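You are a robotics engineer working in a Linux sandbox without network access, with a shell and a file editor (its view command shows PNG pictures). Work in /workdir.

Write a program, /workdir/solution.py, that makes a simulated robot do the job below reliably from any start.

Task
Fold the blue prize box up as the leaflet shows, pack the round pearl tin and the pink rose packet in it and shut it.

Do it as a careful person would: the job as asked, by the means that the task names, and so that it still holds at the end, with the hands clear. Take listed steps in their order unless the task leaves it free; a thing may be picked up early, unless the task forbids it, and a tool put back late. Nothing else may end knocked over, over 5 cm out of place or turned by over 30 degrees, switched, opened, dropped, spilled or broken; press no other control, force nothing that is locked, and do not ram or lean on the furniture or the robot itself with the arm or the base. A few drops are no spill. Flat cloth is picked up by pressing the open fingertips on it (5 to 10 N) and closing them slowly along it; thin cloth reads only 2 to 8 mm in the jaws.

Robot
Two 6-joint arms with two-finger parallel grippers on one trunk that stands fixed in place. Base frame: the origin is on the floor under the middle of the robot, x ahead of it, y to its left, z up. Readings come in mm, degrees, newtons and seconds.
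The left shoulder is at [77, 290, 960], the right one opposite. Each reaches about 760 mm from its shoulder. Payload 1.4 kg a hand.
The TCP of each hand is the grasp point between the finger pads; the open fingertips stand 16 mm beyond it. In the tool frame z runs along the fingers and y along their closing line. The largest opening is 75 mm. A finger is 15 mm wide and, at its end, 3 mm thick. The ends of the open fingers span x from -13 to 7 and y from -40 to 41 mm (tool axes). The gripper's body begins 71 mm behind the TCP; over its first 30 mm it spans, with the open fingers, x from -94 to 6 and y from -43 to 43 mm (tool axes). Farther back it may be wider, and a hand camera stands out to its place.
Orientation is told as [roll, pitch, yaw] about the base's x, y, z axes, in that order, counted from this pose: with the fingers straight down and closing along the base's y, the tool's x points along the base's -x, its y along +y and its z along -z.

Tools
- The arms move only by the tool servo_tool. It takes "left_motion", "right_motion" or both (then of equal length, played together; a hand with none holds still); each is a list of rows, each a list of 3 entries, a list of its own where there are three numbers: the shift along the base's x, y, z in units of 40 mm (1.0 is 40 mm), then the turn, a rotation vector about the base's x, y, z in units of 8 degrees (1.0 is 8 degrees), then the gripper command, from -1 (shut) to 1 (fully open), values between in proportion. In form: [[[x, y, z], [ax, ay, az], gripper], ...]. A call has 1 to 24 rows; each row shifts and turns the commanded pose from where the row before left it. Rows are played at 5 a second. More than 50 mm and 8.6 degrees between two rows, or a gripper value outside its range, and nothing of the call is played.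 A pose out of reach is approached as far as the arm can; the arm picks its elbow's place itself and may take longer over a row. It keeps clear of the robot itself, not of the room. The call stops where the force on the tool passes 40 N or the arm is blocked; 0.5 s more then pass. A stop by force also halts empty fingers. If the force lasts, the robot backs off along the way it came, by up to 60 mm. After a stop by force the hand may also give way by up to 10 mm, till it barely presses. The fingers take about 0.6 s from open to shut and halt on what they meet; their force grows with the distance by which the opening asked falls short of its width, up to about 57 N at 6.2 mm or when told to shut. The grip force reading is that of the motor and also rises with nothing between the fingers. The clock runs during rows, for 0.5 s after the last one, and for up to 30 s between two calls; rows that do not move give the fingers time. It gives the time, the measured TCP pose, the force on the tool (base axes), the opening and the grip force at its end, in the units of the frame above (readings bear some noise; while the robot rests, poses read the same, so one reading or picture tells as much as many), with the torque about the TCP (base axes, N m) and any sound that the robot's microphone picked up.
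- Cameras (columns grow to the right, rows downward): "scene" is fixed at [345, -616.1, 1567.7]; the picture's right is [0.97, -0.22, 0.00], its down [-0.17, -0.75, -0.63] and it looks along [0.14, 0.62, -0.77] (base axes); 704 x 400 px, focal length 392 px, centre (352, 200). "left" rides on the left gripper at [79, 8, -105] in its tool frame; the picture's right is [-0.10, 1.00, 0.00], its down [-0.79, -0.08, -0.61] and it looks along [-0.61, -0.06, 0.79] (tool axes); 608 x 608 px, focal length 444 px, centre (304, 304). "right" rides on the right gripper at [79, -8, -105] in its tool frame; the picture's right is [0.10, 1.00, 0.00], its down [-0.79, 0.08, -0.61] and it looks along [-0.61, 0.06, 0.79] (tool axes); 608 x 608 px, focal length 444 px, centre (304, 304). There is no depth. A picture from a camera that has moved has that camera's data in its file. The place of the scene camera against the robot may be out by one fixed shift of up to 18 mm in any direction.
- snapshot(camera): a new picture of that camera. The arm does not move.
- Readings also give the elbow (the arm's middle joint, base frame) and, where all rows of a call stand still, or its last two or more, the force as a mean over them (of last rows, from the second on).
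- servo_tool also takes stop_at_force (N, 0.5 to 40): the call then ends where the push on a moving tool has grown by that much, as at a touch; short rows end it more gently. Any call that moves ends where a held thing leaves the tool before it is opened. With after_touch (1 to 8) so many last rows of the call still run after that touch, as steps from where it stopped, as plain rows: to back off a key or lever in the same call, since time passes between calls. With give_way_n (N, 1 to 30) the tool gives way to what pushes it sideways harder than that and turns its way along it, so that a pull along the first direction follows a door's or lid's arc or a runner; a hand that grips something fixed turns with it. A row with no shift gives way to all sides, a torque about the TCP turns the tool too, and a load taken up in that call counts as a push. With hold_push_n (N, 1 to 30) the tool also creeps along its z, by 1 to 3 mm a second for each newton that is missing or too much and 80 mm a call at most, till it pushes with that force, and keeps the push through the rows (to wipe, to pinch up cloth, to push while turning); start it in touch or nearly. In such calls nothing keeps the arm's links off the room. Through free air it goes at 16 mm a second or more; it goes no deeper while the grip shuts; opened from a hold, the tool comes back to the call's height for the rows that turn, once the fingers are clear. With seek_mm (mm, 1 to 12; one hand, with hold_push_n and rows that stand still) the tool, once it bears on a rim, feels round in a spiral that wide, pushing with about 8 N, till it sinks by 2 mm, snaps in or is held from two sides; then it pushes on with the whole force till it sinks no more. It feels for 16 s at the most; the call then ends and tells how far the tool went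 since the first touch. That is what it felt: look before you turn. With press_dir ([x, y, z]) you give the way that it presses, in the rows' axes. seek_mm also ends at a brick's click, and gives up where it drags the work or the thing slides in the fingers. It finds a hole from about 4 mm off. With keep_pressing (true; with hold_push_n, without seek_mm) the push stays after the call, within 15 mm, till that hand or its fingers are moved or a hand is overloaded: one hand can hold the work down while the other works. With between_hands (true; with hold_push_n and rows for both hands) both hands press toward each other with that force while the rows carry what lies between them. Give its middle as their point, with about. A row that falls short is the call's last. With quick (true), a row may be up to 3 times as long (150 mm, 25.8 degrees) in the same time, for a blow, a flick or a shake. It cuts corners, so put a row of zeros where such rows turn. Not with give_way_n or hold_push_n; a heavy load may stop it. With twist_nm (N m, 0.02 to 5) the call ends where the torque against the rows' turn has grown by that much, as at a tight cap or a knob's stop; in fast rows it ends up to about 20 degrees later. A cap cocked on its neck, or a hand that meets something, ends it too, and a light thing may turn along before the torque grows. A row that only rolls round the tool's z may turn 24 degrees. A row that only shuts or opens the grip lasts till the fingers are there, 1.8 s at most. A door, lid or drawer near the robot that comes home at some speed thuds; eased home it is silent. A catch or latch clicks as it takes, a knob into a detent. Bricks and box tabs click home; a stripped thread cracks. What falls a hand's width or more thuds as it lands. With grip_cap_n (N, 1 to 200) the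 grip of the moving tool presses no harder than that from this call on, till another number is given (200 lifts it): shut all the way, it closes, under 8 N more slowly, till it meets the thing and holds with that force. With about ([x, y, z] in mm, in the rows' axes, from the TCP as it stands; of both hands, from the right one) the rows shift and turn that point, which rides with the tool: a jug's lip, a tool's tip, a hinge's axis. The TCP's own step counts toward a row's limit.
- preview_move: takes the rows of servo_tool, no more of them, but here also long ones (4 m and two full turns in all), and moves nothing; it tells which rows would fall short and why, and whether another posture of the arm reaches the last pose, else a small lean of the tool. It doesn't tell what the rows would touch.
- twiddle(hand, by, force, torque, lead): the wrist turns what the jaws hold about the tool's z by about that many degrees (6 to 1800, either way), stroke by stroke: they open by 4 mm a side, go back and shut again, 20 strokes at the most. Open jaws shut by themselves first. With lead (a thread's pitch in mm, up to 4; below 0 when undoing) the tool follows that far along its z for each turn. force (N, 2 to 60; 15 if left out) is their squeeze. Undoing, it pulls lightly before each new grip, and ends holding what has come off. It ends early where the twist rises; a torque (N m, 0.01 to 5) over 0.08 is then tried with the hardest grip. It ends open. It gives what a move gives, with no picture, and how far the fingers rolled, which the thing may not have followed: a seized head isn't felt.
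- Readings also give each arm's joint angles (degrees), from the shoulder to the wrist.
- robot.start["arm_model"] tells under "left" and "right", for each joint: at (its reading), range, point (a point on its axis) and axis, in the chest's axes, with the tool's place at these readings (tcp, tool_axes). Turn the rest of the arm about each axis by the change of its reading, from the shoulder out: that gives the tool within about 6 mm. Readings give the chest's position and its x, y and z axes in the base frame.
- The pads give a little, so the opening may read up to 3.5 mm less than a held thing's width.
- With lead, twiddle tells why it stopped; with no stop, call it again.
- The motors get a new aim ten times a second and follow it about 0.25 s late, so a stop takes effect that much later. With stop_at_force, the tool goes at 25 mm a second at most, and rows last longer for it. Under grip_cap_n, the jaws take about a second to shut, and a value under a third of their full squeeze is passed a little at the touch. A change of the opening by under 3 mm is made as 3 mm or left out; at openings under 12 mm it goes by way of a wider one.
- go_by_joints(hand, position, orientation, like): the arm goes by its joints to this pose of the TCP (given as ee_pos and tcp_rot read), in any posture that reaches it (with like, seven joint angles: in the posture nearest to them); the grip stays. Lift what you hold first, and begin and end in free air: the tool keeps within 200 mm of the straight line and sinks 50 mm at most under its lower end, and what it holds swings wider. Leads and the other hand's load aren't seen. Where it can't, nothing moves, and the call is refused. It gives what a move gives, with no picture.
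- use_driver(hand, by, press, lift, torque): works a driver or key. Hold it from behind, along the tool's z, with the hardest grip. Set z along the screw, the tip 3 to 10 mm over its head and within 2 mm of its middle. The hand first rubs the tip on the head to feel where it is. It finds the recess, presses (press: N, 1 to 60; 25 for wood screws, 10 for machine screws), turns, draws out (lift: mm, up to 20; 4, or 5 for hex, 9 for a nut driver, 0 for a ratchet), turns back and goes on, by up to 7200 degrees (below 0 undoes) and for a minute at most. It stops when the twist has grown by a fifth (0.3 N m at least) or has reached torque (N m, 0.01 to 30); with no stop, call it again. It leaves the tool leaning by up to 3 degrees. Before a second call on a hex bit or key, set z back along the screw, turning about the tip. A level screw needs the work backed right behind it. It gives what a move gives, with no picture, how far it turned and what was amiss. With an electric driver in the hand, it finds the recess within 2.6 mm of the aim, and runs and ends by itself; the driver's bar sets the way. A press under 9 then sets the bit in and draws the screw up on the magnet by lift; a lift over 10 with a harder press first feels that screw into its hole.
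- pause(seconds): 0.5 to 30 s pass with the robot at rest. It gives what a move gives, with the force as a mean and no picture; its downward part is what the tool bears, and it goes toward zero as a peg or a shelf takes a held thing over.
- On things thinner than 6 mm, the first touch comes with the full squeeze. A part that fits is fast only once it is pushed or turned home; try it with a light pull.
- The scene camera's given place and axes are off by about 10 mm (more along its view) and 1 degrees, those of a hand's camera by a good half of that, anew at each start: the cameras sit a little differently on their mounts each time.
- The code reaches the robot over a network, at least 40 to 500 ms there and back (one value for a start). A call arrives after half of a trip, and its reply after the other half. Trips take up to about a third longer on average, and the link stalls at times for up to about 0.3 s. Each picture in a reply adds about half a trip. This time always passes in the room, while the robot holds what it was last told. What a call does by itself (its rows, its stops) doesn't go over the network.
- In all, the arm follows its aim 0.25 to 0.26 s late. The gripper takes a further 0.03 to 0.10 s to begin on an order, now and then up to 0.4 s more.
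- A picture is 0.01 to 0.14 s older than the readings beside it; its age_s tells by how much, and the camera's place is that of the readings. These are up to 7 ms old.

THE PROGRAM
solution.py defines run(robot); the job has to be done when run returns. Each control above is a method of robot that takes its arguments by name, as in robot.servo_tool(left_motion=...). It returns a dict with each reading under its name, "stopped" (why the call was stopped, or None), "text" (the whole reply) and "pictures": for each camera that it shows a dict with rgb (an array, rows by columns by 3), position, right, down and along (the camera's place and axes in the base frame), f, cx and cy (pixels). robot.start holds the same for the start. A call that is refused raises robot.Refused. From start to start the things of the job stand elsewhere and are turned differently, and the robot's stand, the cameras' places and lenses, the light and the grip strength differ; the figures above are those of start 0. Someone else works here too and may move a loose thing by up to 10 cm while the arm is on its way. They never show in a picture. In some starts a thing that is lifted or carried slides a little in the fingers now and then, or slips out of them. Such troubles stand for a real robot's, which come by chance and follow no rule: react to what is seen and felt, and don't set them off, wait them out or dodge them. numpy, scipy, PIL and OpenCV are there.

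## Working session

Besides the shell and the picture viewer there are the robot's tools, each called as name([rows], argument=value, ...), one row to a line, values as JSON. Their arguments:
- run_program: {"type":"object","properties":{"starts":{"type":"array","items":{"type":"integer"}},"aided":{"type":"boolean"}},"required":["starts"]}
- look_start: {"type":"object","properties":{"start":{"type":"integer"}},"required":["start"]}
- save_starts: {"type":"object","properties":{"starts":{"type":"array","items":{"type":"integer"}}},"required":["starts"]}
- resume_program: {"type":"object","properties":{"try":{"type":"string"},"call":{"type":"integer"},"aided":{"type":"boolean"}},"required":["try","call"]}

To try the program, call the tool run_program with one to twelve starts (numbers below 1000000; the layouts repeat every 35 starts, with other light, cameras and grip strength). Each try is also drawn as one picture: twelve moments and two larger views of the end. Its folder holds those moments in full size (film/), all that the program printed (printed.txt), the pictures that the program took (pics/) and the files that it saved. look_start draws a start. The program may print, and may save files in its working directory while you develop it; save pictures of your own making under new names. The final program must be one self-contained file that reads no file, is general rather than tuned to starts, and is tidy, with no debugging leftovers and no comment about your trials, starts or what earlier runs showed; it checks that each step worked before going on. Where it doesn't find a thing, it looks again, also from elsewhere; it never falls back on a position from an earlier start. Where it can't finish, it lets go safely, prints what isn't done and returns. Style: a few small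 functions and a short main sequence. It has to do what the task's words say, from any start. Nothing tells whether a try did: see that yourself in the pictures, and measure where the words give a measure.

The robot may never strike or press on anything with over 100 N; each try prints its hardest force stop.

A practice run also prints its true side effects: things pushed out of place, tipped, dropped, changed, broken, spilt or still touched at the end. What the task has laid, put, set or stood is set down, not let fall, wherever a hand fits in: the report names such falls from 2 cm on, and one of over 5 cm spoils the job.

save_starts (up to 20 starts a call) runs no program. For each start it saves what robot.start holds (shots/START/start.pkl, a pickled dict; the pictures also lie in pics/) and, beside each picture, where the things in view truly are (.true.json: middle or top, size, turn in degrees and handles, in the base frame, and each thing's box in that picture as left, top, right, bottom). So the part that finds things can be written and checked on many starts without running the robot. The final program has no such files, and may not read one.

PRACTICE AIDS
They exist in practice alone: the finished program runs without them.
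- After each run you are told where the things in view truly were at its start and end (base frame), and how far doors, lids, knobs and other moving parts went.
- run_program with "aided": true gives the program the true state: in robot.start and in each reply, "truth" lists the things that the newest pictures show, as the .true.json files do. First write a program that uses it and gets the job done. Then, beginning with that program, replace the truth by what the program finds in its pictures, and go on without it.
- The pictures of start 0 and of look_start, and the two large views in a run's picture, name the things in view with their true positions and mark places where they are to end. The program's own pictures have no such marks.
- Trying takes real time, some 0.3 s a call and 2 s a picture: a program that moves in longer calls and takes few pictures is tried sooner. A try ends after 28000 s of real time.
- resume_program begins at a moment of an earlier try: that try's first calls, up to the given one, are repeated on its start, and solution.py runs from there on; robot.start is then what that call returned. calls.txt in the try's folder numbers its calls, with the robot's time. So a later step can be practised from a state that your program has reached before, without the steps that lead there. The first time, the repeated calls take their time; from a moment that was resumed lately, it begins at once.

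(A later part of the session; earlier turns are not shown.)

```bash
cd /workdir; cat src/c_vision.py src/d_model.py
```

```text
# ---------------------------------------------------------------- pictures

class View:
    """A pinhole camera at a known pose."""

    def __init__(self, picture, position, axes):
        self.position, self.axes = position, axes
        self.focal, self.centre = picture["f"], vec(picture["cx"], picture["cy"])
        self.shape = picture["rgb"].shape[:2]

    def local(self, points):
        return (points - self.position) @ self.axes

    def pixels(self, points):
        local = self.local(points)
        return local[..., :2] / np.maximum(local[..., 2:], 1.0) * self.focal + self.centre

    def rays(self, pixels):
        return np.c_[(pixels - self.centre) / self.focal, np.ones(len(pixels))] @ self.axes.T

    def on_level(self, pixels, height):
        rays = self.rays(pixels)
        return self.position + rays * ((height - self.position[2]) / np.minimum(rays[:, 2:], -1e-3))

    def holds(self, pixels, border=0):
        return np.all((pixels > border) & (pixels < vec(*self.shape[::-1]) - border), axis=-1)

    def fill(self, mask, corners, value, margin=0):
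        """Draws the part of a flat polygon that is in front of the camera."""
        depth, kept = self.local(corners)[:, 2] - 15, []
        for a, b, da, db in zip(corners, np.roll(corners, -1, axis=0), depth, np.roll(depth, -1)):
            kept += [a] * int(da > 0) + ([a + (b - a) * da / (da - db)] if da * db < 0 else [])
        if kept:
            points = np.round((self.pixels(np.array(kept)) + margin - 0.5) * 8).astype(np.int32)
            cv2.fillPoly(mask, [points], value, shift=3)


def given_pose(picture):
    axes = np.array([picture["right"], picture["down"], picture["along"]]).T
    return np.array(picture["position"], float), Rotation.from_matrix(axes).as_matrix()


def sample(image, pixels):
    pixels = (np.asarray(pixels) - 0.5).astype(np.float32)
    if pixels.ndim == 2:
        return sample(image, pixels[None] + 0.5)[0] if len(pixels) else np.zeros((0,) + image.shape[2:])
    return cv2.remap(image, pixels, None, cv2.INTER_LINEAR, borderMode=cv2.BORDER_REPLICATE)


def smooth(picture, sigma=0.9):
    return cv2.GaussianBlur(picture["rgb"].astype(np.float32), (0, 0), sigma)


def blueness(rgb):
    """Above 0.1 on the card and below -0.2 on the wooden table, in light or shade."""
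    return (rgb[..., 2] - rgb[..., 0]) / (rgb[..., 2] + rgb[..., 0] + 12)


def ridge_points(image, least):
    """Places and uphill directions of the steps in a one-channel image."""
    gx, gy = cv2.Sobel(image, -1, 1, 0) / 8, cv2.Sobel(image, -1, 0, 1) / 8
    slope = np.hypot(gx, gy)
    found = cv2.Canny((gx * 16).astype(np.int16), (gy * 16).astype(np.int16), 16 * least, 24 * least, L2gradient=True)
    v, u = np.nonzero(np.pad(found[3:-3, 3:-3], 3))
    v, u = v[::len(v) // 30000 + 1], u[::len(v) // 30000 + 1]
    pixels, normals = np.c_[u, v] + 0.5, unit(np.c_[gx[v, u], gy[v, u]])
    before, at, after = sample(slope, pixels - normals), slope[v, u], sample(slope, pixels + normals)
    peak = np.clip(0.5 * (before - after) / np.minimum(before - 2 * at + after, -1e-3), -1, 1)
    return pixels + normals * peak[:, None], normals


def card_outline(picture):
    """Where the card ends and the table begins: pixels and outward directions."""
    rgb = smooth(picture)
    blue = blueness(rgb)
    pixels, normals = ridge_points(rgb[..., 0] - 0.6 * rgb[..., 2], 2)
    wood = sample(blue, pixels + 2.5 * normals) < -0.2
    card = np.max([sample(blue, pixels - k * normals) for k in (3, 6, 9)], axis=0) > 0.1
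    return pixels[wood & card][::2], normals[wood & card][::2]


def expected_outline(view, angles, margin=60):
    """The edge samples that form the folded card's outline in a view: indices, pixels and outward directions."""
    turns, shifts = fold(angles)[:2]
    mask = np.zeros(np.add(view.shape, 2 * margin), np.uint8)
    for k, name in enumerate(NAMES):
        for z in (0, CARD):
            layer = np.zeros_like(mask) if k == 0 else mask
            for outline, value in [(PANELS[name][3], 1)] + [(slot, 0) for slot in SLOTS if k == 0]:
                view.fill(layer, np.c_[outline, [z] * len(outline)] @ turns[k].T + shifts[k], value, margin)
            mask |= layer
    frames = turns[EDGE_PANEL]
    points = np.einsum("nij,nj->ni", frames, EDGE_POINT) + shifts[EDGE_PANEL]
    ways = np.einsum("nij,nj->ni", frames, EDGE_WAY)
    cut, face = np.cross(ways, frames[:, :, 2]), frames[:, :, 2] * np.sign(EDGE_POINT[:, 2:] - 1)
    sight = view.position - points
    grazed = np.sum(sight * cut, axis=1) * np.sum(sight * face, axis=1) < 0
    pixels = view.pixels(points)
    normals = unit(view.pixels(points + ways) - pixels)[:, ::-1] * (1, -1)
    normals *= np.sign(np.sum((view.pixels(points + cut + face) - pixels) * normals, axis=1))[:, None]
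    index = np.flatnonzero(grazed & view.holds(pixels, 4 - margin) & (view.local(points)[:, 2] > 20))
    beyond = (pixels[index] + 2.2 * normals[index] + margin).astype(int)
    index = index[mask[beyond[:, 1], beyond[:, 0]] == 0]
    return index, pixels[index], normals[index]


def find_fingertip(picture, view, side, opening, reach=48):
    """How far a finger's end is from where a view in the tool frame expects it (pixels), and how clear it is."""
    corners = vec((6, 6.6, -4), (6, 2.4, 15), (6, 1.6, 16), (6, 0, 16), (-3, 0, 16), (-23, 0, -4))
    corners = view.pixels((corners + Y * opening / 2) * (1, side, 1))
    shade = np.log(smooth(picture) + 8)
    gx, gy = cv2.Sobel(shade, -1, 1, 0) / 8, cv2.Sobel(shade, -1, 0, 1) / 8
    shifts = np.stack(np.meshgrid(*[np.arange(-reach, reach, 0.5)] * 2), axis=-1)
    scores = []
    for a, b in zip(corners, corners[1:]):
        normal = unit(b - a)[::-1] * (1, -1)
        for point in np.linspace(a, b, int(np.linalg.norm(b - a) / 3) + 4)[1:-1]:
            step = sample(gx, shifts + point) * normal[0] + sample(gy, shifts + point) * normal[1]
            along = sample(gx, shifts + point) * normal[1] - sample(gy, shifts + point) * normal[0]
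            excess = np.maximum(np.linalg.norm(step, axis=-1) - np.linalg.norm(along, axis=-1), 0)
            scores.append(np.sqrt(excess))
    score = np.mean(scores, axis=0)
    best = np.unravel_index(np.argmax(score), score.shape)
    return shifts[best], score[best]


# ---------------------------------------------------------------- what is where

class World:
    """A Kalman estimate of the arms' faults, the cameras' mounts, the box's pose and its crease angles."""

    def __init__(self, start):
        spreads = {"left": ARM_SPREAD, "right": ARM_SPREAD, "left camera": [4.5] * 3 + [0.6] * 3,
                   "right camera": [4.5] * 3 + [0.6] * 3, "scene camera": [14] * 3 + [0.9] * 3,
                   "box": [15, 15, 0.3, 0.05, 0.05, 3], "creases": [0.05] * (len(NAMES) - 1), "play": [0.15] * 6}
        ends = np.cumsum([len(spread) for spread in spreads.values()])
        self.part = {name: np.arange(end - len(spread), end) for (name, spread), end in zip(spreads.items(), ends)}
        self.state = np.zeros(ends[-1])
        self.cover = np.diag(np.concatenate(list(spreads.values())) ** 2.0)
        self.mounts = {}
        for hand in HANDS:
            position, axes = given_pose(start["pictures"][hand])
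            tool = tool_axes(*start[hand + "_tcp_rot"])
            self.mounts[hand] = tool.T @ (position - start[hand + "_ee_pos"]), tool.T @ axes

    def __getitem__(self, name):
        return self.state[self.part[name]]

    def reset(self, index, values, spreads):
        """Replaces a part of the estimate by a fresh guess."""
        self.state[index] = values
        self.cover[index, :] = self.cover[:, index] = 0
        self.cover[index, index] = np.square(spreads)

    def box_may_have_moved(self, shift, yaw):
        index = self.part["box"][[0, 1, 5]]
        self.cover[index, index] += np.square([shift, shift, yaw])

    def expect(self, crease, angle, spread):
        self.reset(self.part["creases"][NAMES.index(crease) - 1], angle, spread)

    def angle(self, crease):
        return self["creases"][NAMES.index(crease) - 1]

    def doubt(self, crease):
        return np.sqrt(np.diag(self.cover)[self.part["creases"][NAMES.index(crease) - 1]])

    def box(self):
        pose = self["box"]
        return pose[:3], turn([pose[3], pose[4], 0]) @ turn(Z * pose[5])

    def true_pose(self, hand, position, axes):
        error = fault_effects(hand, position, axes) @ self[hand]
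        return position + error[:3], turn(error[3:]) @ axes

    def read_pose(self, hand, position, axes):
        """What the arm reads when its TCP is truly at this pose."""
        error = fault_effects(hand, position, axes) @ self[hand]
        error = fault_effects(hand, position - error[:3], turn(-error[3:]) @ axes) @ self[hand]
        return position - error[:3], turn(-error[3:]) @ axes

    def camera(self, name, picture):
        """A picture's true view in the base frame, and how the state shifts and turns it (6 rows)."""
        position, axes = given_pose(picture)
        effects, mount = np.zeros((6, len(self.state))), self[name + " camera"]
        if name == "scene":
            effects[:, self.part["scene camera"]] = np.eye(6)
            return View(picture, position + mount[:3], turn(mount[3:]) @ axes), effects
        offset, tilt = self.mounts[name]
        tool = axes @ tilt.T
        tcp = position - tool @ offset
        faults = fault_effects(name, tcp, tool)
        error = faults @ self[name] + faults[:, :6] @ self["play"]
        tool = turn(error[3:]) @ tool
        lever = tool @ (offset + mount[:3])
        faults[:3] += np.radians(np.cross(faults[3:].T, lever)).T
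        effects[:, self.part[name]], effects[:, self.part["play"]] = faults, faults[:, :6]
        effects[:, self.part[name + " camera"]] = np.kron(np.eye(2), tool)
        return View(picture, tcp + error[:3] + lever, tool @ turn(mount[3:]) @ tilt), effects

    def box_view(self, name, picture):
        view, (origin, frame) = self.camera(name, picture)[0], self.box()
        return View(picture, frame.T @ (view.position - origin), frame.T @ view.axes)

    def solve(self, prior, misses, slopes, weights):
        """One Gauss-Newton step from the state so far; gives the covariance that goes with it."""
        weighted = slopes.T * weights
        cover = np.linalg.solve(np.eye(len(prior)) + self.cover @ weighted @ slopes, self.cover)
        self.state = prior - cover @ weighted @ (misses + slopes @ (prior - self.state))
        return (cover + cover.T) / 2

    def see_fingers(self, hand, picture, opening):
        """Finds how a hand's camera sits on its mount from its own open fingers."""
        (offset, tilt), prior = self.mounts[hand], self.state.copy()
        nominal = View(picture, offset, tilt)
        shifts, scores = zip(*[find_fingertip(picture, nominal, side, opening) for side in (1, -1)])
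        if min(scores) < 0.3 or np.linalg.norm(shifts[0] - shifts[1]) > 25:
            return False
        ends = np.array([vec(3, side * (opening / 2 + 1), 9) for side in (1, -1)])
        seen = nominal.pixels(ends) + shifts
        for _ in range(3):
            mount = self[hand + " camera"]
            view = View(picture, offset + mount[:3], turn(mount[3:]) @ tilt)
            slopes = np.zeros((4, len(prior)))
            twice = np.repeat(ends, 2, axis=0)
            pulls = pixel_slopes(view, twice, np.tile(np.eye(2), (2, 1)))
            slopes[:, self.part[hand + " camera"]] = -twist_slopes(pulls, twice - view.position)
            cover = self.solve(prior, (view.pixels(ends) - seen).ravel(), slopes, np.ones(4))
        self.cover = cover
        return True

    def edge_misses(self, name, picture, index, pixels, normals):
        """How far the edge samples lie beyond the pixels matched to them, and how the state changes that."""
        view, effects = self.camera(name, picture)
        (origin, frame), (turns, shifts, directions, hinges) = self.box(), fold(self["creases"])
        panels = EDGE_PANEL[index]
        local = np.einsum("nij,nj->ni", turns[panels], EDGE_POINT[index]) + shifts[panels]
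        points = local @ frame.T + origin
        pulls = pixel_slopes(view, points, normals)
        slopes = -twist_slopes(pulls, points - view.position) @ effects
        slopes[:, self.part["box"]] = twist_slopes(pulls, points - origin)
        swings = np.radians(np.cross(directions, local[:, None] - hinges))
        slopes[:, self.part["creases"]] = np.einsum("nki,ni->nk", swings, pulls @ frame) * CARRIED_BY[panels]
        return np.sum((view.pixels(points) - pixels) * normals, axis=1), slopes

    def see_box(self, name, picture):
        """Fits the estimate to the card's outline in a picture; gives the share of the outline that it explains."""
        pixels, normals = card_outline(picture)
        if len(pixels) < 30:
            return 0.0
        self.reset(self.part["play"], 0, 0.15)
        prior = self.state.copy()
        for scale in (30, 20, 12, 8, 5, 3, 2, 1, 1):
            index, expected, ways = expected_outline(self.box_view(name, picture), self["creases"])
            if len(index) < 30:
                self.state = prior
                return 0.0
            lever = 10 + 3 * scale
            gaps, nearest = cKDTree(np.c_[expected, ways * lever]).query(np.c_[pixels, normals * lever])
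            for _ in range(2):
                misses, slopes = self.edge_misses(name, picture, index[nearest], pixels, ways[nearest])
                weights = 1 / (1 + (gaps / (2 * scale + 3)) ** 4) / (scale ** 2 + misses ** 2) / 8
                cover = self.solve(prior, misses, slopes, weights)
        share = np.mean((gaps < 6) & (np.abs(misses) < 2))
        if share > 0.5:
            self.cover = cover
        else:
            self.state = prior
        return share


def pixel_slopes(view, points, normals):
    """How far the points' pixels move along the normals for a shift of the points."""
    local = view.local(points)
    along = -np.sum(normals * local[:, :2], axis=1) / local[:, 2]
    return np.c_[normals, along] * (view.focal / local[:, 2:]) @ view.axes.T


def twist_slopes(pulls, levers):
    return np.c_[pulls, np.radians(np.cross(levers, pulls))]
```

```bash
cd /workdir; cat src/e_rig.py src/f_plan.py
```

```text
# ---------------------------------------------------------------- moving

class Aim:
    """Where a hand's fingertips are to be, how wide apart, what force they are to exert, and in how many rows.
    Along way, the force is adjusted until they get there. Along feel, they find out where the card truly is."""

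    def __init__(self, tip, axes, opening=0.0, push=(0, 0, 0), rows=1, way=None, feel=None):
        self.tip, self.axes, self.opening, self.push = np.array(tip, float), axes, opening, np.array(push, float)
        self.rows, self.way, self.feel = rows, way, feel

    def towards(self, other, share):
        return Aim(self.tip + share * (other.tip - self.tip),
                   turn(share * turn_vector(other.axes @ self.axes.T)) @ self.axes,
                   self.opening + share * (other.opening - self.opening), self.push + share * (other.push - self.push))

    def placed(self, origin, frame):
        return Aim(origin + frame @ self.tip, frame @ self.axes, self.opening, frame @ self.push, self.rows)

    def but(self, shift=0, **changes):
        return Aim(**{**vars(self), "tip": self.tip + shift, "rows": 1, "way": None, "feel": None, **changes})


def row_moves(poses):
    return np.array([((b[0] - a[0]) / 40, turn_vector(b[1] @ a[1].T) / 8) for a, b in zip(poses, poses[1:])])


def row(shift, spin, opening):
    return [shift.tolist(), spin.tolist(), float(opening / 37.5 - 1)]


class Rig:
    """The robot, moved by the true places of its fingertips."""

    def __init__(self, robot):
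        self.robot, self.reading, self.world = robot, robot.start, World(robot.start)
        self.command, self.aim, self.lead, self.obstacles = {}, {}, {}, np.zeros((1, 3))
        for hand in HANDS:
            self.settle(hand, 75)

    def settle(self, hand, opening):
        """Takes the place where a hand has come to rest as its aim."""
        position, axes = self.world.true_pose(hand, *self.read(hand))
        self.command[hand], self.lead[hand] = self.read(hand), np.zeros(6)
        self.aim[hand] = Aim(position + axes @ TIP, axes, opening)

    def read(self, hand):
        return np.array(self.reading[hand + "_ee_pos"]), tool_axes(*self.reading[hand + "_tcp_rot"])

    def in_box(self, aim):
        origin, frame = self.world.box()
        return aim.placed(-frame.T @ origin, frame.T)

    def state(self, hand):
        """Where a hand truly is in the box's frame, with its force as the give of its joints tells it."""
        angles = joint_angles(hand, *self.read(hand))[0]
        give = joint_angles(hand, *self.command[hand])[0] - angles - self.lead[hand]
        position, axes = self.world.true_pose(hand, *joint_lines(hand, angles - FLEX * give)[2])
        push = np.linalg.lstsq(give_per_newton(hand, angles) / STICKING[:, None], (1 + FLEX) * give / STICKING,
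                               rcond=None)[0]
        return self.in_box(Aim(position + axes @ TIP, axes, self.reading[hand + "_opening"], push))

    def angles_for(self, hand, aim):
        return joint_angles(hand, *self.world.read_pose(hand, aim.tip - aim.axes @ TIP, aim.axes))[0]

    def steps(self, paths, pace, rest):
        """Each hand's path cut into one aim a row, in the base frame."""
        steps = {hand: [self.aim[hand]] for hand in paths}
        for stage in zip(*paths.values()):
            legs = [(steps[hand][-1], aim.placed(*self.world.box())) for hand, aim in zip(paths, stage)]
            count = int(max(max(np.linalg.norm(b.tip - a.tip) / pace, np.linalg.norm(b.push - a.push) / 4, b.rows - 1,
                                np.linalg.norm(turn_vector(b.axes @ a.axes.T)) / 6) for a, b in legs)) + 1
            for hand, (a, b) in zip(paths, legs):
                steps[hand] += [a.towards(b, (k + 1) / count) for k in range(count)]
        return {hand: aims + aims[-1:] * rest for hand, aims in steps.items()}

    def commands(self, hand, aims):
        """The poses to command so that the soft, sticking joints bring the hand to these aims."""
        angles, poses = [self.angles_for(hand, aim) for aim in aims], [self.command[hand]]
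        for aim, before, now in zip(aims[1:], angles, angles[1:]):
            self.lead[hand] = np.clip(self.lead[hand] + 2 * (now - before), -STICKING, STICKING)
            poses.append(joint_lines(hand, now + self.lead[hand] + give_per_newton(hand, now) @ aim.push)[2])
        return poses

    def move(self, paths, pace=30, rest=0, **options):
        """Takes each given hand through its list of aims, pace mm a row; tells whether they went all the way."""
        steps, rows = self.steps(paths, pace, rest), {hand: [] for hand in paths}
        poses = {hand: self.commands(hand, aims) for hand, aims in steps.items()}
        moves = {hand: row_moves(way) for hand, way in poses.items()}
        parts = np.max([np.linalg.norm(way, axis=2) / (1.2, 1.05) for way in moves.values()], axis=(0, 2)) // 1 + 1
        for hand in paths:
            for (shift, spin), aim, count in zip(moves[hand], steps[hand][1:], parts.astype(int)):
                rows[hand] += [row(shift / count, spin / count, aim.opening)] * count
        for first in range(0, len(rows[hand]), 24):
            self.reading = self.robot.servo_tool(**{hand + "_motion": rows[hand][first:first + 24] for hand in rows},
                                                 **options)
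            if self.reading["stopped"] or "out of reach" in self.reading["text"]:
                for hand in paths:
                    self.settle(hand, steps[hand][-1].opening)
                return False
        for hand in paths:
            self.command[hand], self.aim[hand] = poses[hand][-1], steps[hand][-1]
        return True

    def objection(self, paths):
        """Why the robot would not take the hands through these aims, if so."""
        motions = {}
        for hand, path in paths.items():
            aims = [path[k].placed(*self.world.box()) for k in np.unique(np.linspace(0, len(path) - 1, 24, dtype=int))]
            poses = [self.command[hand]]
            for aim in aims:
                angles = self.angles_for(hand, aim)
                poses.append(joint_lines(hand, angles + give_per_newton(hand, angles) @ aim.push)[2])
            motions[hand + "_motion"] = [row(*move, aim.opening) for move, aim in zip(row_moves(poses), aims)]
        lines = self.robot.preview_move(**motions)["text"].splitlines()
        return " ".join(line for line in lines if "fall short" in line)

    def go(self, hand, *aims, **options):
        return self.move({hand: aims}, **options)

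    def picture(self, camera):
        return self.robot.snapshot(camera=camera)["pictures"][camera]

    def look(self, camera):
        return self.world.see_box(camera, self.picture(camera))


# ---------------------------------------------------------------- choosing how to hold the hands

BEAM = vec(-100, -450, 800), vec(152, 450, 855)     # corners of the beam that carries the arms
ARM_GAP = 30
MOST_LEAD = 110     # the robot calls an arm blocked when its command leads it by much more


def aim_angles(hand, aim):
    return joint_angles(hand, aim.tip - aim.axes @ TIP, aim.axes)[0]


def arm_balls(hand, angles, opening):
    """Centres and radii of balls that fill an arm, the fingers first."""
    directions, points, (position, axes) = joint_lines(hand, angles)
    rods = [((1.5, side * (opening / 2 + 1), 13, 3), (x, side * (opening / 2 + 12), -62, 12))
            for side in (1, -1) for x in (-6, -38, -70)]
    rods += [((x, -32, -80, 13), (x, 32, -80, 13)) for x in (-8, -44, -80)]
    rods += [((-44, 0, -105, 30), (-44, 0, -170, 30)), ((-20, 0, -118, 6), (87, 8 * HANDS[hand], -115, 17))]
    rods = np.array(rods)
    rods[..., :3] = rods[..., :3] @ axes.T + position
    motor = directions[4] * HANDS[hand]
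    links = [(points[4] + 30 * motor, points[4] + 62 * motor), (points[3], points[4] + 45 * motor),
             (points[3] - 12 * directions[3], points[3] + 12 * directions[3]), (points[3], points[2])]
    rods = np.r_[rods, np.insert(links, 3, 34, axis=2)]
    return np.linspace(rods[:, 0], rods[:, 1], 7, axis=1).reshape(-1, 4)


def gap_between(balls, others):
    return np.min(cdist(balls[:, :3], others[:, :3]) - balls[:, 3:] - others[:, 3], initial=99)


def body_gap(hand, balls):
    centres, radii = balls[:-14, :3], balls[:-14, 3]
    return min(np.min(np.linalg.norm(centres - np.clip(centres, *BEAM), axis=1) - radii) - 4,
               np.min(np.linalg.norm((centres - arm_root(hand))[:, :2], axis=1) - radii) - 75)


def stances(ahead, backs, asides, spins):
    """Ways to hold a hand, with their costs: the camera side faces ahead, then the hand is spun and leant.
    The first lean of each list is the best one."""
    upright = np.c_[ahead, np.cross(-Z, ahead), -Z]
    return [(((back - backs[0]) / 15) ** 2 + ((aside - asides[0]) / 20) ** 2,
             turn(np.cross(ahead, Z) * back) @ turn(ahead * aside) @ turn(Z * spin) @ upright)
            for back, aside, spin in product(backs, asides, spins)]


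def by_joints(hand, start, end, count):
    """Aims on the way from one aim to another when every joint turns evenly."""
    way = np.linspace(aim_angles(hand, start), aim_angles(hand, end), count + 1)[1:]
    evenly = np.linspace((start.tip[2], start.opening), (end.tip[2], end.opening), count + 1)[1:]
    poses = [joint_lines(hand, angles)[2] for angles in way]
    return [Aim((*(position + axes @ TIP)[:2], height), axes, opening)
            for (position, axes), (height, opening) in zip(poses, evenly)]


def above(aim, height=85):
    return aim.but(Z * max(height - aim.tip[2], 15), push=0 * Z)


def parked(rig, hand):
    side = HANDS[hand]
    return Aim((310, 310 * side, rig.world.box()[0][2] + 150), tool_axes(0, 0, -55 * side), 75)


def fits(rig, hand, path, card):
    """What it costs an arm to follow a path and the balls that it sweeps; None if it cannot."""
    box = rig.world.box()
    aims = [aim.placed(*box) for aim in path[:2:-2] + path[2::-1] + [above(path[0])]]
    swept, spare = [], 99
    for aim in aims + by_joints(hand, aims[-1], parked(rig, hand), 9)[:5]:
        angles = aim_angles(hand, aim)
        pushing = angles + give_per_newton(hand, angles) @ aim.push
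        spare = min(spare, *(np.minimum(angles, pushing) - JOINT_MIN), *(JOINT_MAX - np.maximum(angles, pushing)))
        if spare < 4:
            return None
        balls = arm_balls(hand, angles, aim.opening)
        spare = min(spare, body_gap(hand, balls), 2 * np.min(card.query(balls[:, :3], distance_upper_bound=90)[0] - balls[:, 3]),
                    np.min((balls[:, 2] - balls[:, 3])[balls[:, 3] > 11]) - box[0][2] - 10)
        swept.append(balls)
        if aim.push.any():
            swept.append(arm_balls(hand, pushing, aim.opening) - (0, 0, 0, 12))
            lead = np.linalg.norm(joint_lines(hand, pushing)[2][0] + aim.axes @ TIP - aim.tip)
            spare = min(spare, body_gap(hand, swept[-1]) - 18, (MOST_LEAD - lead) / 2)
        if spare < 4:
            return None
    return 12 / spare, np.concatenate(swept)


def options(rig, hand, route, choices, card):
    """The paths that a hand can follow clear of the card, cheapest first. route gives the path for a stance."""
    origin, frame = rig.world.box()
    card = cKDTree(np.r_[card @ frame.T + origin, rig.obstacles])
    found = []
    for cost, axes in choices:
        path = route(axes)
        fit = fits(rig, hand, path, card)
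        if fit:
            found.append((cost + fit[0], path, fit[1]))
    return sorted(found, key=lambda option: option[0])


def approach(rig, hand, aim):
    """Aims that take a hand through free air to this one."""
    return [rig.in_box(step) for step in by_joints(hand, rig.aim[hand], aim.placed(*rig.world.box()), 4)]


def letting_go(aim, opening):
    return [aim.but(push=0 * Z, opening=opening, rows=4), above(aim.but(opening=opening))]


def whole_paths(rig, paths):
    """The paths with their ways in and out; a hand that is done first stays till the other is."""
    length = max(map(len, paths.values()))
    return {hand: approach(rig, hand, above(path[0])) + path + [path[-1].but()] * (length - len(path))
            + letting_go(path[-1], max(path[0].opening, path[-1].opening)) for hand, path in paths.items()}


def plan(rig, *jobs):
    """The cheapest paths for one of these jobs. A job gives, for each hand that takes part, a route and stances."""
    choices = [(sum(option[0] for option in chosen), job, chosen) for job in jobs
               for chosen in product(*[options(rig, hand, *job[hand]) for hand in job])]
    gap, refused = ARM_GAP, []
    for _, job, chosen in sorted(choices, key=lambda choice: choice[0])[:6000]:
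        _, paths, balls = zip(*chosen)
        if any(path in refused for path in paths):
            continue
        if len(balls) == 1 or (gap_between(balls[0][::3], balls[1][::3]) > gap < gap_between(*balls)):
            whole = whole_paths(rig, dict(zip(job, paths)))
            objection = rig.objection(whole)
            if not objection:
                return whole
            if "other arm" in objection:
                gap = max(gap + 2, gap_between(balls[0], balls[-1]) - 5)
            else:
                refused += [path for hand, path in zip(job, paths) if hand in objection]
    raise Failed("the hands cannot get at it")


def follow(rig, paths):
    """Plays a plan. Where a finger slips off or is held up, the hands are lifted and the answer is False."""
    lead, *helpers = sorted(paths, key=lambda hand: -sum(aim.way is not None for aim in paths[hand]))
    first, extra, offset = 0, 0 * Z, 0 * Z
    for k, aim in enumerate(paths[lead]):
        if aim.way is None and aim.feel is None and k + 1 < len(paths[lead]):
            continue
        way, feel = (0 * Z if direction is None else direction for direction in (aim.way, aim.feel))
        for again in range(3):
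            stage = {lead: [step.but(offset, push=step.push + extra * step.push.any(), rows=2 if again else step.rows)
                            for step in paths[lead][first:k + 1]]}
            for hand in helpers:
                stage[hand] = [hold.but(push=(*(-0.8 * step.push[:2]), hold.push[2]), rows=1 if again else hold.rows)
                               for hold, step in zip(paths[hand][first:], stage[lead])]
            moved, first = rig.move(stage, pace=40), k
            miss = aim.tip + offset - rig.state(lead).tip
            DEBUG(rig, lead, '%d x(%.1f,%.1f,%.1f) m(%.0f,%.0f,%.0f)' % (k - 3, *extra, *miss))
            if not moved and "left the tool" in rig.reading["text"]:
                continue
            extra = np.clip(extra + 0.08 * miss * way.any(), -4, 4)
            if not moved or miss @ way < 5 or np.linalg.norm(miss) > 30:
                break
        if not moved or miss @ way > 12 or abs(miss @ feel) > 16 or np.linalg.norm(miss) > 30:
            for hand in (lead, *helpers):
                rig.go(hand, *letting_go(rig.state(hand), paths[hand][-1].opening))
            return False
        first, offset = k + 1, offset - feel * (miss @ feel)
    return True


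def travel(rig, aims):
    if not rig.move({hand: approach(rig, hand, aim) for hand, aim in aims.items()}, pace=40, rest=1):
        raise Failed("an arm was held up on its way")


def park(rig, *hands):
    travel(rig, {hand: rig.in_box(parked(rig, hand)) for hand in hands})
```

```bash
cd /workdir; cat src/g_fold.py dev/steps.py
```

```text
# ---------------------------------------------------------------- folding

SIDEWAYS = (0, 10, -10, 20, -20, 30, -30)
ROLES = (("left", "right"), ("right", "left"))


def finger_ribs(axes, ahead, opening):
    """The long edges of the shut fingers, or of the hindmost open finger's pad: lower ends and slants."""
    faces = [(-np.sign(axes[:, 1] @ ahead) * opening / 2, 0)] if opening else [(-2.2, -0.22), (2.2, 0.22)]
    ribs = np.array([((x, y, 0), (dx, dy, -1)) for (x, dx), (y, dy) in product([(4.5, 0), (-4.5, -1)], faces)]) @ axes.T
    return ribs[:, 0], ribs[:, 1] / np.maximum(ribs[:, 1, 2:], 0.1)


def leaning_on(axes, edge, depth, ahead, opening=0):
    """Where the fingertips are when they touch an edge ahead of them and reach depth mm below it."""
    ends, slants = finger_ribs(axes, ahead, opening)
    level = np.min(ends[:, 2]) + depth
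    return edge - ahead * np.max((ends + slants * np.maximum(level - ends[:, 2:], 0)) @ ahead) - Z * level


def pressing(spot, hand, push):
    """The route and stances of a hand that holds the card down."""
    def route(axes):
        return [Aim((*spot, CARD + 3), axes), Aim((*spot, CARD), axes, push=push)]
    return route, stances(-HANDS[hand] * Y, (20, 0, 10, 30, 40), (0, 15, -15, 30, -30), range(0, 360, 30))


def rocking(spot, hand, push):
    """The route and stances of a hand that lowers the raised lid onto the other's finger, then holds it down."""
    press, choices = pressing(spot, hand, push)

    def route(axes):
        near, pressed = press(axes)
        return [near.but(65 * Z)] * 3 + [near.but(9 * Z, rows=6), pressed.but(push=push, rows=6)]
    return route, choices


def clamping(spot, hand, push):
    """The route and stances of a hand that holds a side wall upright."""
    def route(axes):
        place = Aim((*spot, 20), axes, 40)
        return [place, place.but(opening=0, rows=5), place.but(opening=0, push=push)]
    return route, stances(-HANDS[hand] * Y, (20, 10, 30, 40), [8 * HANDS[hand] * -np.sign(spot[0])], (0, 180))


def sweeping(arc, depth=None, opening=0, rising=1.5, backs=(16, 8, 0, 24)):
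    """The route and stances of a finger that takes a panel by its edge along an arc.
    With no depth to get under it, the edge is lifted off the table by friction alone."""
    depth = np.clip(arc[0][0][2], 0, 11) if depth is None else depth
    ahead, clearance = -unit(arc[0][1] * (1, 1, 0)), arc[0][0][2] - depth
    bearing = -3 * Z * (abs(clearance) < 1)

    def route(axes):
        path, back = [], max(np.degrees(np.arcsin(axes[:, 2] @ ahead)), 0)
        for edge, out, fold_way, push, rows in arc:
            progress = np.clip((1 + out @ ahead) * rising, 0, 1)
            hand, gap = turn(np.cross(Z, ahead) * back * progress) @ axes, opening * (1 - 0.6 * progress)
            by_face = leaning_on(hand, edge, depth, ahead, gap)
            by_end = leaning_on(hand, edge - 11 * out, 0, ahead, gap)
            if by_face @ ahead < by_end @ ahead:
                path.append(Aim(by_face, hand, gap, push, rows, fold_way))
            else:
                path.append(Aim(by_end, hand, gap, 1.3 * push, rows, fold_way))
        seat, end = path[0], path[-1].but(-15 * fold_way, push=0 * Z, rows=3)
        return [seat.but(8 * Z - 11 * ahead, push=0 * Z), seat.but(-9 * ahead, push=bearing, rows=3),
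                seat.but(push=seat.push + bearing, rows=4, feel=ahead)] + path[1:] + [end, end.but(20 * (Z - ahead), rows=2)]
    if opening:
        least = np.degrees(np.arcsin(np.clip((CARD + 3 - clearance) / opening, -0.2, 1)))
        return route, stances(ahead, least + vec(5, 0, 12), SIDEWAYS, (90, -90))
    choices = stances(ahead, backs, SIDEWAYS, (90, -90)) + stances(ahead, np.subtract(backs, 9), SIDEWAYS, [0])
    overhangs = [np.max(finger_ribs(axes, ahead, 0)[1] @ ahead) for _, axes in choices]
    return route, [(cost + 20 * max(overhang + 0.1, 0) ** 2, axes)
                   for (cost, axes), overhang in zip(choices, overhangs) if overhang < 0.27]


def swinging(arc, hand):
    """The route and stances of a finger that swings an upright ear round by its top edge."""
    def route(axes):
        path = []
        for edge, out, fold_way, push, rows in arc:
            tip = leaning_on(axes, edge, 14, unit(fold_way * (1, 1, 0))) + out * (axes @ vec(7, 0, 14) @ out)
            path.append(Aim(tip, axes, 0, push, rows, fold_way))
        return [path[0].but(-14 * path[0].way, push=0 * Z)] * 3 + path[1:] + [path[-1].but(25 * Z - 15 * fold_way, push=0 * Z)]
    return route, stances(-HANDS[hand] * Y, (15, 0, 30), (0, 15, -15), range(0, 360, 30))


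def lifting(spot, hand, push):
    """The route and stances of a hand that lifts the box's front a little by a side wall, then holds it down."""
    clamp, choices = clamping(spot, hand, push)

    def route(axes):
        place, shut, pressed = clamp(axes)
        lifted, inward = shut.placed(15 * Z, turn(2.7 * X)).but(rows=3), -np.sign(spot[0])
        upright = pressed.but(2.5 * inward * X, axes=turn(8 * inward * Y) @ axes)
        return [place, shut] + [lifted] * 3 + [shut.but(rows=4)] + [pressed] * 5 + [upright]
    return route, choices


def rolling(arc):
    """The route and stances of a hand that raises the front wall, rolls the inner wall over it and pinches them."""
    def route(axes):
        back = np.degrees(np.arcsin(-axes[1, 2]))

        def jaws(y, z, opening, lean, *more):
            tilt = turn(-lean * X)
            return Aim(vec(arc[0][0][0], y, z) + tilt @ Y * opening / 2, tilt @ turn(back * X) @ axes, opening, *more)
        path = sweeping(arc, 17, 0, 0.3)[0](axes)[:-2]
        return path[:1] * 2 + path + [
            jaws(83, 84, 42, 20, (0, -3.2, 0), 5, -Y), jaws(67, 82, 42, 20, (0, -4.5, -2), 4, -Y),
            jaws(56, 72, 46, 30, (0, -3, -4), 4, -unit(Y + Z)), jaws(50, 60, 46, 32, (0, -1.5, -5.5), 4, -Z),
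            jaws(56, 48, 32, 28, (0, -2.5, -8), 8, -Z), jaws(48, 32, 36, 16, (0, -4, -7), 5, -Z),
            jaws(58, 23, 25, 8, (0, -4, -4), 4, -Z),
            jaws(75, 20, 7, 0, (0, -4, -3), 4), jaws(75, 20, 7, 0, (0, -4, -6), 5, -Y),
            jaws(35, 25, 70, 0, (0, 0, 0), 4), jaws(35, 95, 70, 0)]
    return route, stances(-Y, (30, 22), SIDEWAYS[:5], (90, -90))


def fold_job(world, roles, stroke, panel, spot, steps, held, hold, flat="floor", holding=pressing):
    """A job in which one hand moves a spot on a panel's edge while the other holds down the panel named flat.
    A step gives the crease angles, the force along the fold, the force into the edge and its number of rows."""
    shapes, arc = [with_angles(world["creases"], step[0]) for step in steps], []
    for angles, (_, lift, press, rows) in zip(shapes, steps):
        edge, out, fold_way = on_panel(angles, panel, spot, flat)
        arc.append((edge, out, fold_way, lift * fold_way - press * out, rows))
    moving = [name for name, row in zip(NAMES, CARRIED_BY - CARRIED_BY[NAMES.index(flat)])
              if np.any(row * np.ptp(shapes, axis=0))]
    gripped = [] if holding in (pressing, rocking) else ["far side" if held[0] > 0 else "near side"]
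    against = -0.7 * np.mean([step[3] for step in arc], axis=0) * (1, 1, 0)
    return {roles[0]: (*stroke(arc), raised_card(shapes[0], flat, moving)),
            roles[1]: (*holding(held, roles[1], against - hold * Z),
                       np.concatenate([raised_card(angles, flat, gripped) for angles in shapes]))}


def slide_box(rig, shift, yaw):
    """Drags the card over the table under two fingers."""
    def dragging(hand, spot):
        def route(axes):
            ends = [turn(Z * yaw * share) @ spot + shift * share for share in (0, 0.5, 1)]
            pull = 2.8 * unit(ends[2] - ends[0]) - 5 * Z
            return ([Aim(spot + 4 * Z, axes), Aim(spot, axes, push=-5 * Z)] + [Aim(end, axes, push=pull) for end in ends]
                    + [Aim(ends[2], axes)])
        return route, pressing(spot, hand, None)[1], raised_card(rig.world["creases"])
    paths = plan(rig, {"left": dragging("left", vec(20, 25, 2)), "right": dragging("right", vec(20, -250, 2))})
    rig.move(paths, pace=15)
    rig.world.state[rig.world.part["box"]] += (*(rig.world.box()[1] @ shift), 0, 0, yaw)
    rig.world.box_may_have_moved(5 + 0.15 * np.linalg.norm(shift), 2 + 0.15 * abs(yaw))


def about(point, rotation_vector):
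    """The shift and turn that make up a turn about a point."""
    frame = turn(rotation_vector)
    return point - frame @ point, frame


def handling(spot, moves, dwell=0):
    """The route and stances of a hand that grips a wall of the tray and takes the box through these moves."""
    def route(axes):
        place = Aim((*spot, 22), axes, 45)
        shut = place.but(opening=0, rows=5)
        path = [place, shut] + [shut.placed(*move) for move in moves]
        path[len(path) // 2].rows += dwell
        return path
    return route, stances(-Y if abs(spot[0]) > 80 else X, (15, 5, -5, 27, 35), [0], (0, 180))


from lab import *
ENDS={'near':-1,'far':1}
def tilt(g,where,depth=None):
    flip=ENDS[where]; n=where+' side'; o=('near' if flip>0 else 'far')+' side'; w=g.world; a0=w.angle(n); b=w.angle(o)
    st=[({n:a0},0,6,3)]+[({n:a,o:b+e},T,6,r) for a,e,T,r in((a0+3,1,.5,3),(14,4,1.3,3),(28,4,1.3,3),(42,5,1.5,3),(42,5,1.5,15),(30,3,.8,3),(18,1,.4,3))]
    return plan(g,*[fold_job(w,r,partial(sweeping,depth=depth,opening=op),o,(-flip*139.4,30*HANDS[r[0]]),st,(105*flip,15*HANDS[r[1]]),12,n) for r in ROLES for op in ((0,75) if b>6 else (0,))])
def sweep(g,where,depth=None,ops=(0,75)):
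    flip=ENDS[where]; n=where+' side'; w=g.world; a0=w.angle(n)
    st=[({n:a},T,N,3) for a,T,N in[(a0,0,5),(a0+15,3.8,6),((a0+70)/2,3.8,5),(55,3.8,4),(72,3.8,2),(90,3.5,0),(110,3.3,0),(133,3.3,0)]]+[({n:133},3.3,0,30)]
    return plan(g,*[fold_job(w,r,partial(sweeping,depth=depth,opening=op),n,(flip*139.4,40*HANDS[r[0]]),st,(0,20*HANDS[r[1]]),16) for r in ROLES for op in ops])
def ear(g,n,top=142):
    w=g.world; a0=w.angle(n); flip=ENDS[n.split()[0]]; sy=PANELS[n][1][1]; r=ROLES[int(sy<0)]
    sd=PANELS[n][0]; st=[({n:a0},0,0,3)]+[({n:a,sd:85},1.5,0,3) for a in np.linspace(a0,top,6)[1:]]+[({n:top,sd:85},1.3,0,20)]
    return plan(g,fold_job(w,r,partial(swinging,hand=r[0]),n,(flip*137.5,sy*117),st,(flip*93.5,-sy*50),6,holding=clamping))
def roll(g):
    w=g.world; a0=max(w.angle('front'),11)
    st=[({'front':a0},0,4,3)]+[({'front':a,'rim':b,'inner':c},T,N,r) for a,b,c,T,N,r in((a0-3,5,5,1.5,5,3),(a0,6,6,2.2,5.5,3),(26,9,8,3.2,5.5,4),(45,9,8,3,4,3),(62,8,8,2.5,2,3),(76,8,8,2.3,0,3))]
    return plan(g,*[fold_job(w,ROLES[0],rolling,'inner',(0,182.4),st,(94*f,-35),12,holding=lifting) for f in (1,-1)])
def do(g,P,name=None):
    ok=follow(g,told(P)); park(g,*HANDS); g.picture('scene'); tlook(g,'left','right'); show(g)
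    if not ok: raise Abort
    if name: save(g,name)
def carry(g,x,y,yaw=0):
    w=g.world; o,F=w.box(); shift=F.T@(vec(x,y,o[2])-o); dy=yaw-w['box'][5]
    P=plan(g,{'left':(*handling((0,78),[(shift*s,turn(Z*dy*s)) for s in (.33,.67,1)]),raised_card(w['creases'],without=FRONT))})
    if isinstance(P,str): return P
    g.move(told(P),pace=30); w.state[w.part['box'][[0,1,5]]]=x,y,yaw; park(g,*HANDS); tlook(g,'left','right',shift=5,yaw=2); show(g)
FRONT=['front','rim','inner','far front ear','near front ear']
def wing_tilt(g,where,top=45):
    w=g.world; f=ENDS[where]; n=where+' wing'; A=(0,top/3,top*2/3,top,top,top*2/3,top/2,top/3,8,0)
    moves=[about(vec(90*f,0,1.3),Y*f*a) for a in A]
    route,ch=pressing((105*f,-215),'right',-12*Z)
    card=np.concatenate([raised_card(with_angles(w['creases'],{n:a}),n) for a in (0,top/2,top)])
    return plan(g,{'left':(*handling((0,78),moves,15),raised_card(w['creases'],without=FRONT)),'right':(lambda ax:route(ax)[:1]+route(ax),ch,card)})
def wing(g,where,depth=None,ops=(0,75),top=150):
    flip=ENDS[where]; n=where+' wing'; w=g.world; a0=w.angle(n)
    st=[({n:a},T,N,3) for a,T,N in[(a0,0,5),(a0+15,4.2,7),((a0+70)/2,4.2,6),(55,4,4),(72,3.7,2),(90,3.2,0),(110,2.8,0),(130,2.8,0),(top,2.8,0)]]+[({n:top},2.8,0,25)]
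    return plan(g,fold_job(w,ROLES[1],partial(sweeping,depth=depth,opening=0),n,(flip*126.9,-230),st,(flip*10,-195),12),*[fold_job(w,ROLES[1],partial(sweeping,depth=depth,opening=op),n,(flip*126.9,-230),st,(0,-195),12) for op in ops[1:]])
def back_tilt(g,top=45):
    w=g.world; moves=[about(vec(0,-81.5,1.3),X*a) for a in (top/3,top*2/3,top,top,top*2/3,top/3,5,0)]
    return plan(g,*[{'left':(*handling((91.5*f,-10),moves,15),raised_card(w['creases'],without=[e+' side']))} for e,f in ENDS.items()])
def flap(g,top=165):
    w=g.world; n='flap'
    st=[({n:a,'back':0,'lid':0},T,N,r) for a,T,N,r in[(28,0,0,3),(28,0,0,3),(28,4.2,4,3),(42,4.2,5,3),(56,4,4,3),(72,3.7,2,3),(90,3.3,0,3),(110,3,0,3),(130,3,0,3),(150,3,0,3),(top,3.5,0,25)]]
    return plan(g,fold_job(w,ROLES[1],partial(sweeping,depth=16,rising=.15,backs=(35,28,42)),n,(0,-322.7),st,(0,-205),13,holding=rocking))
```

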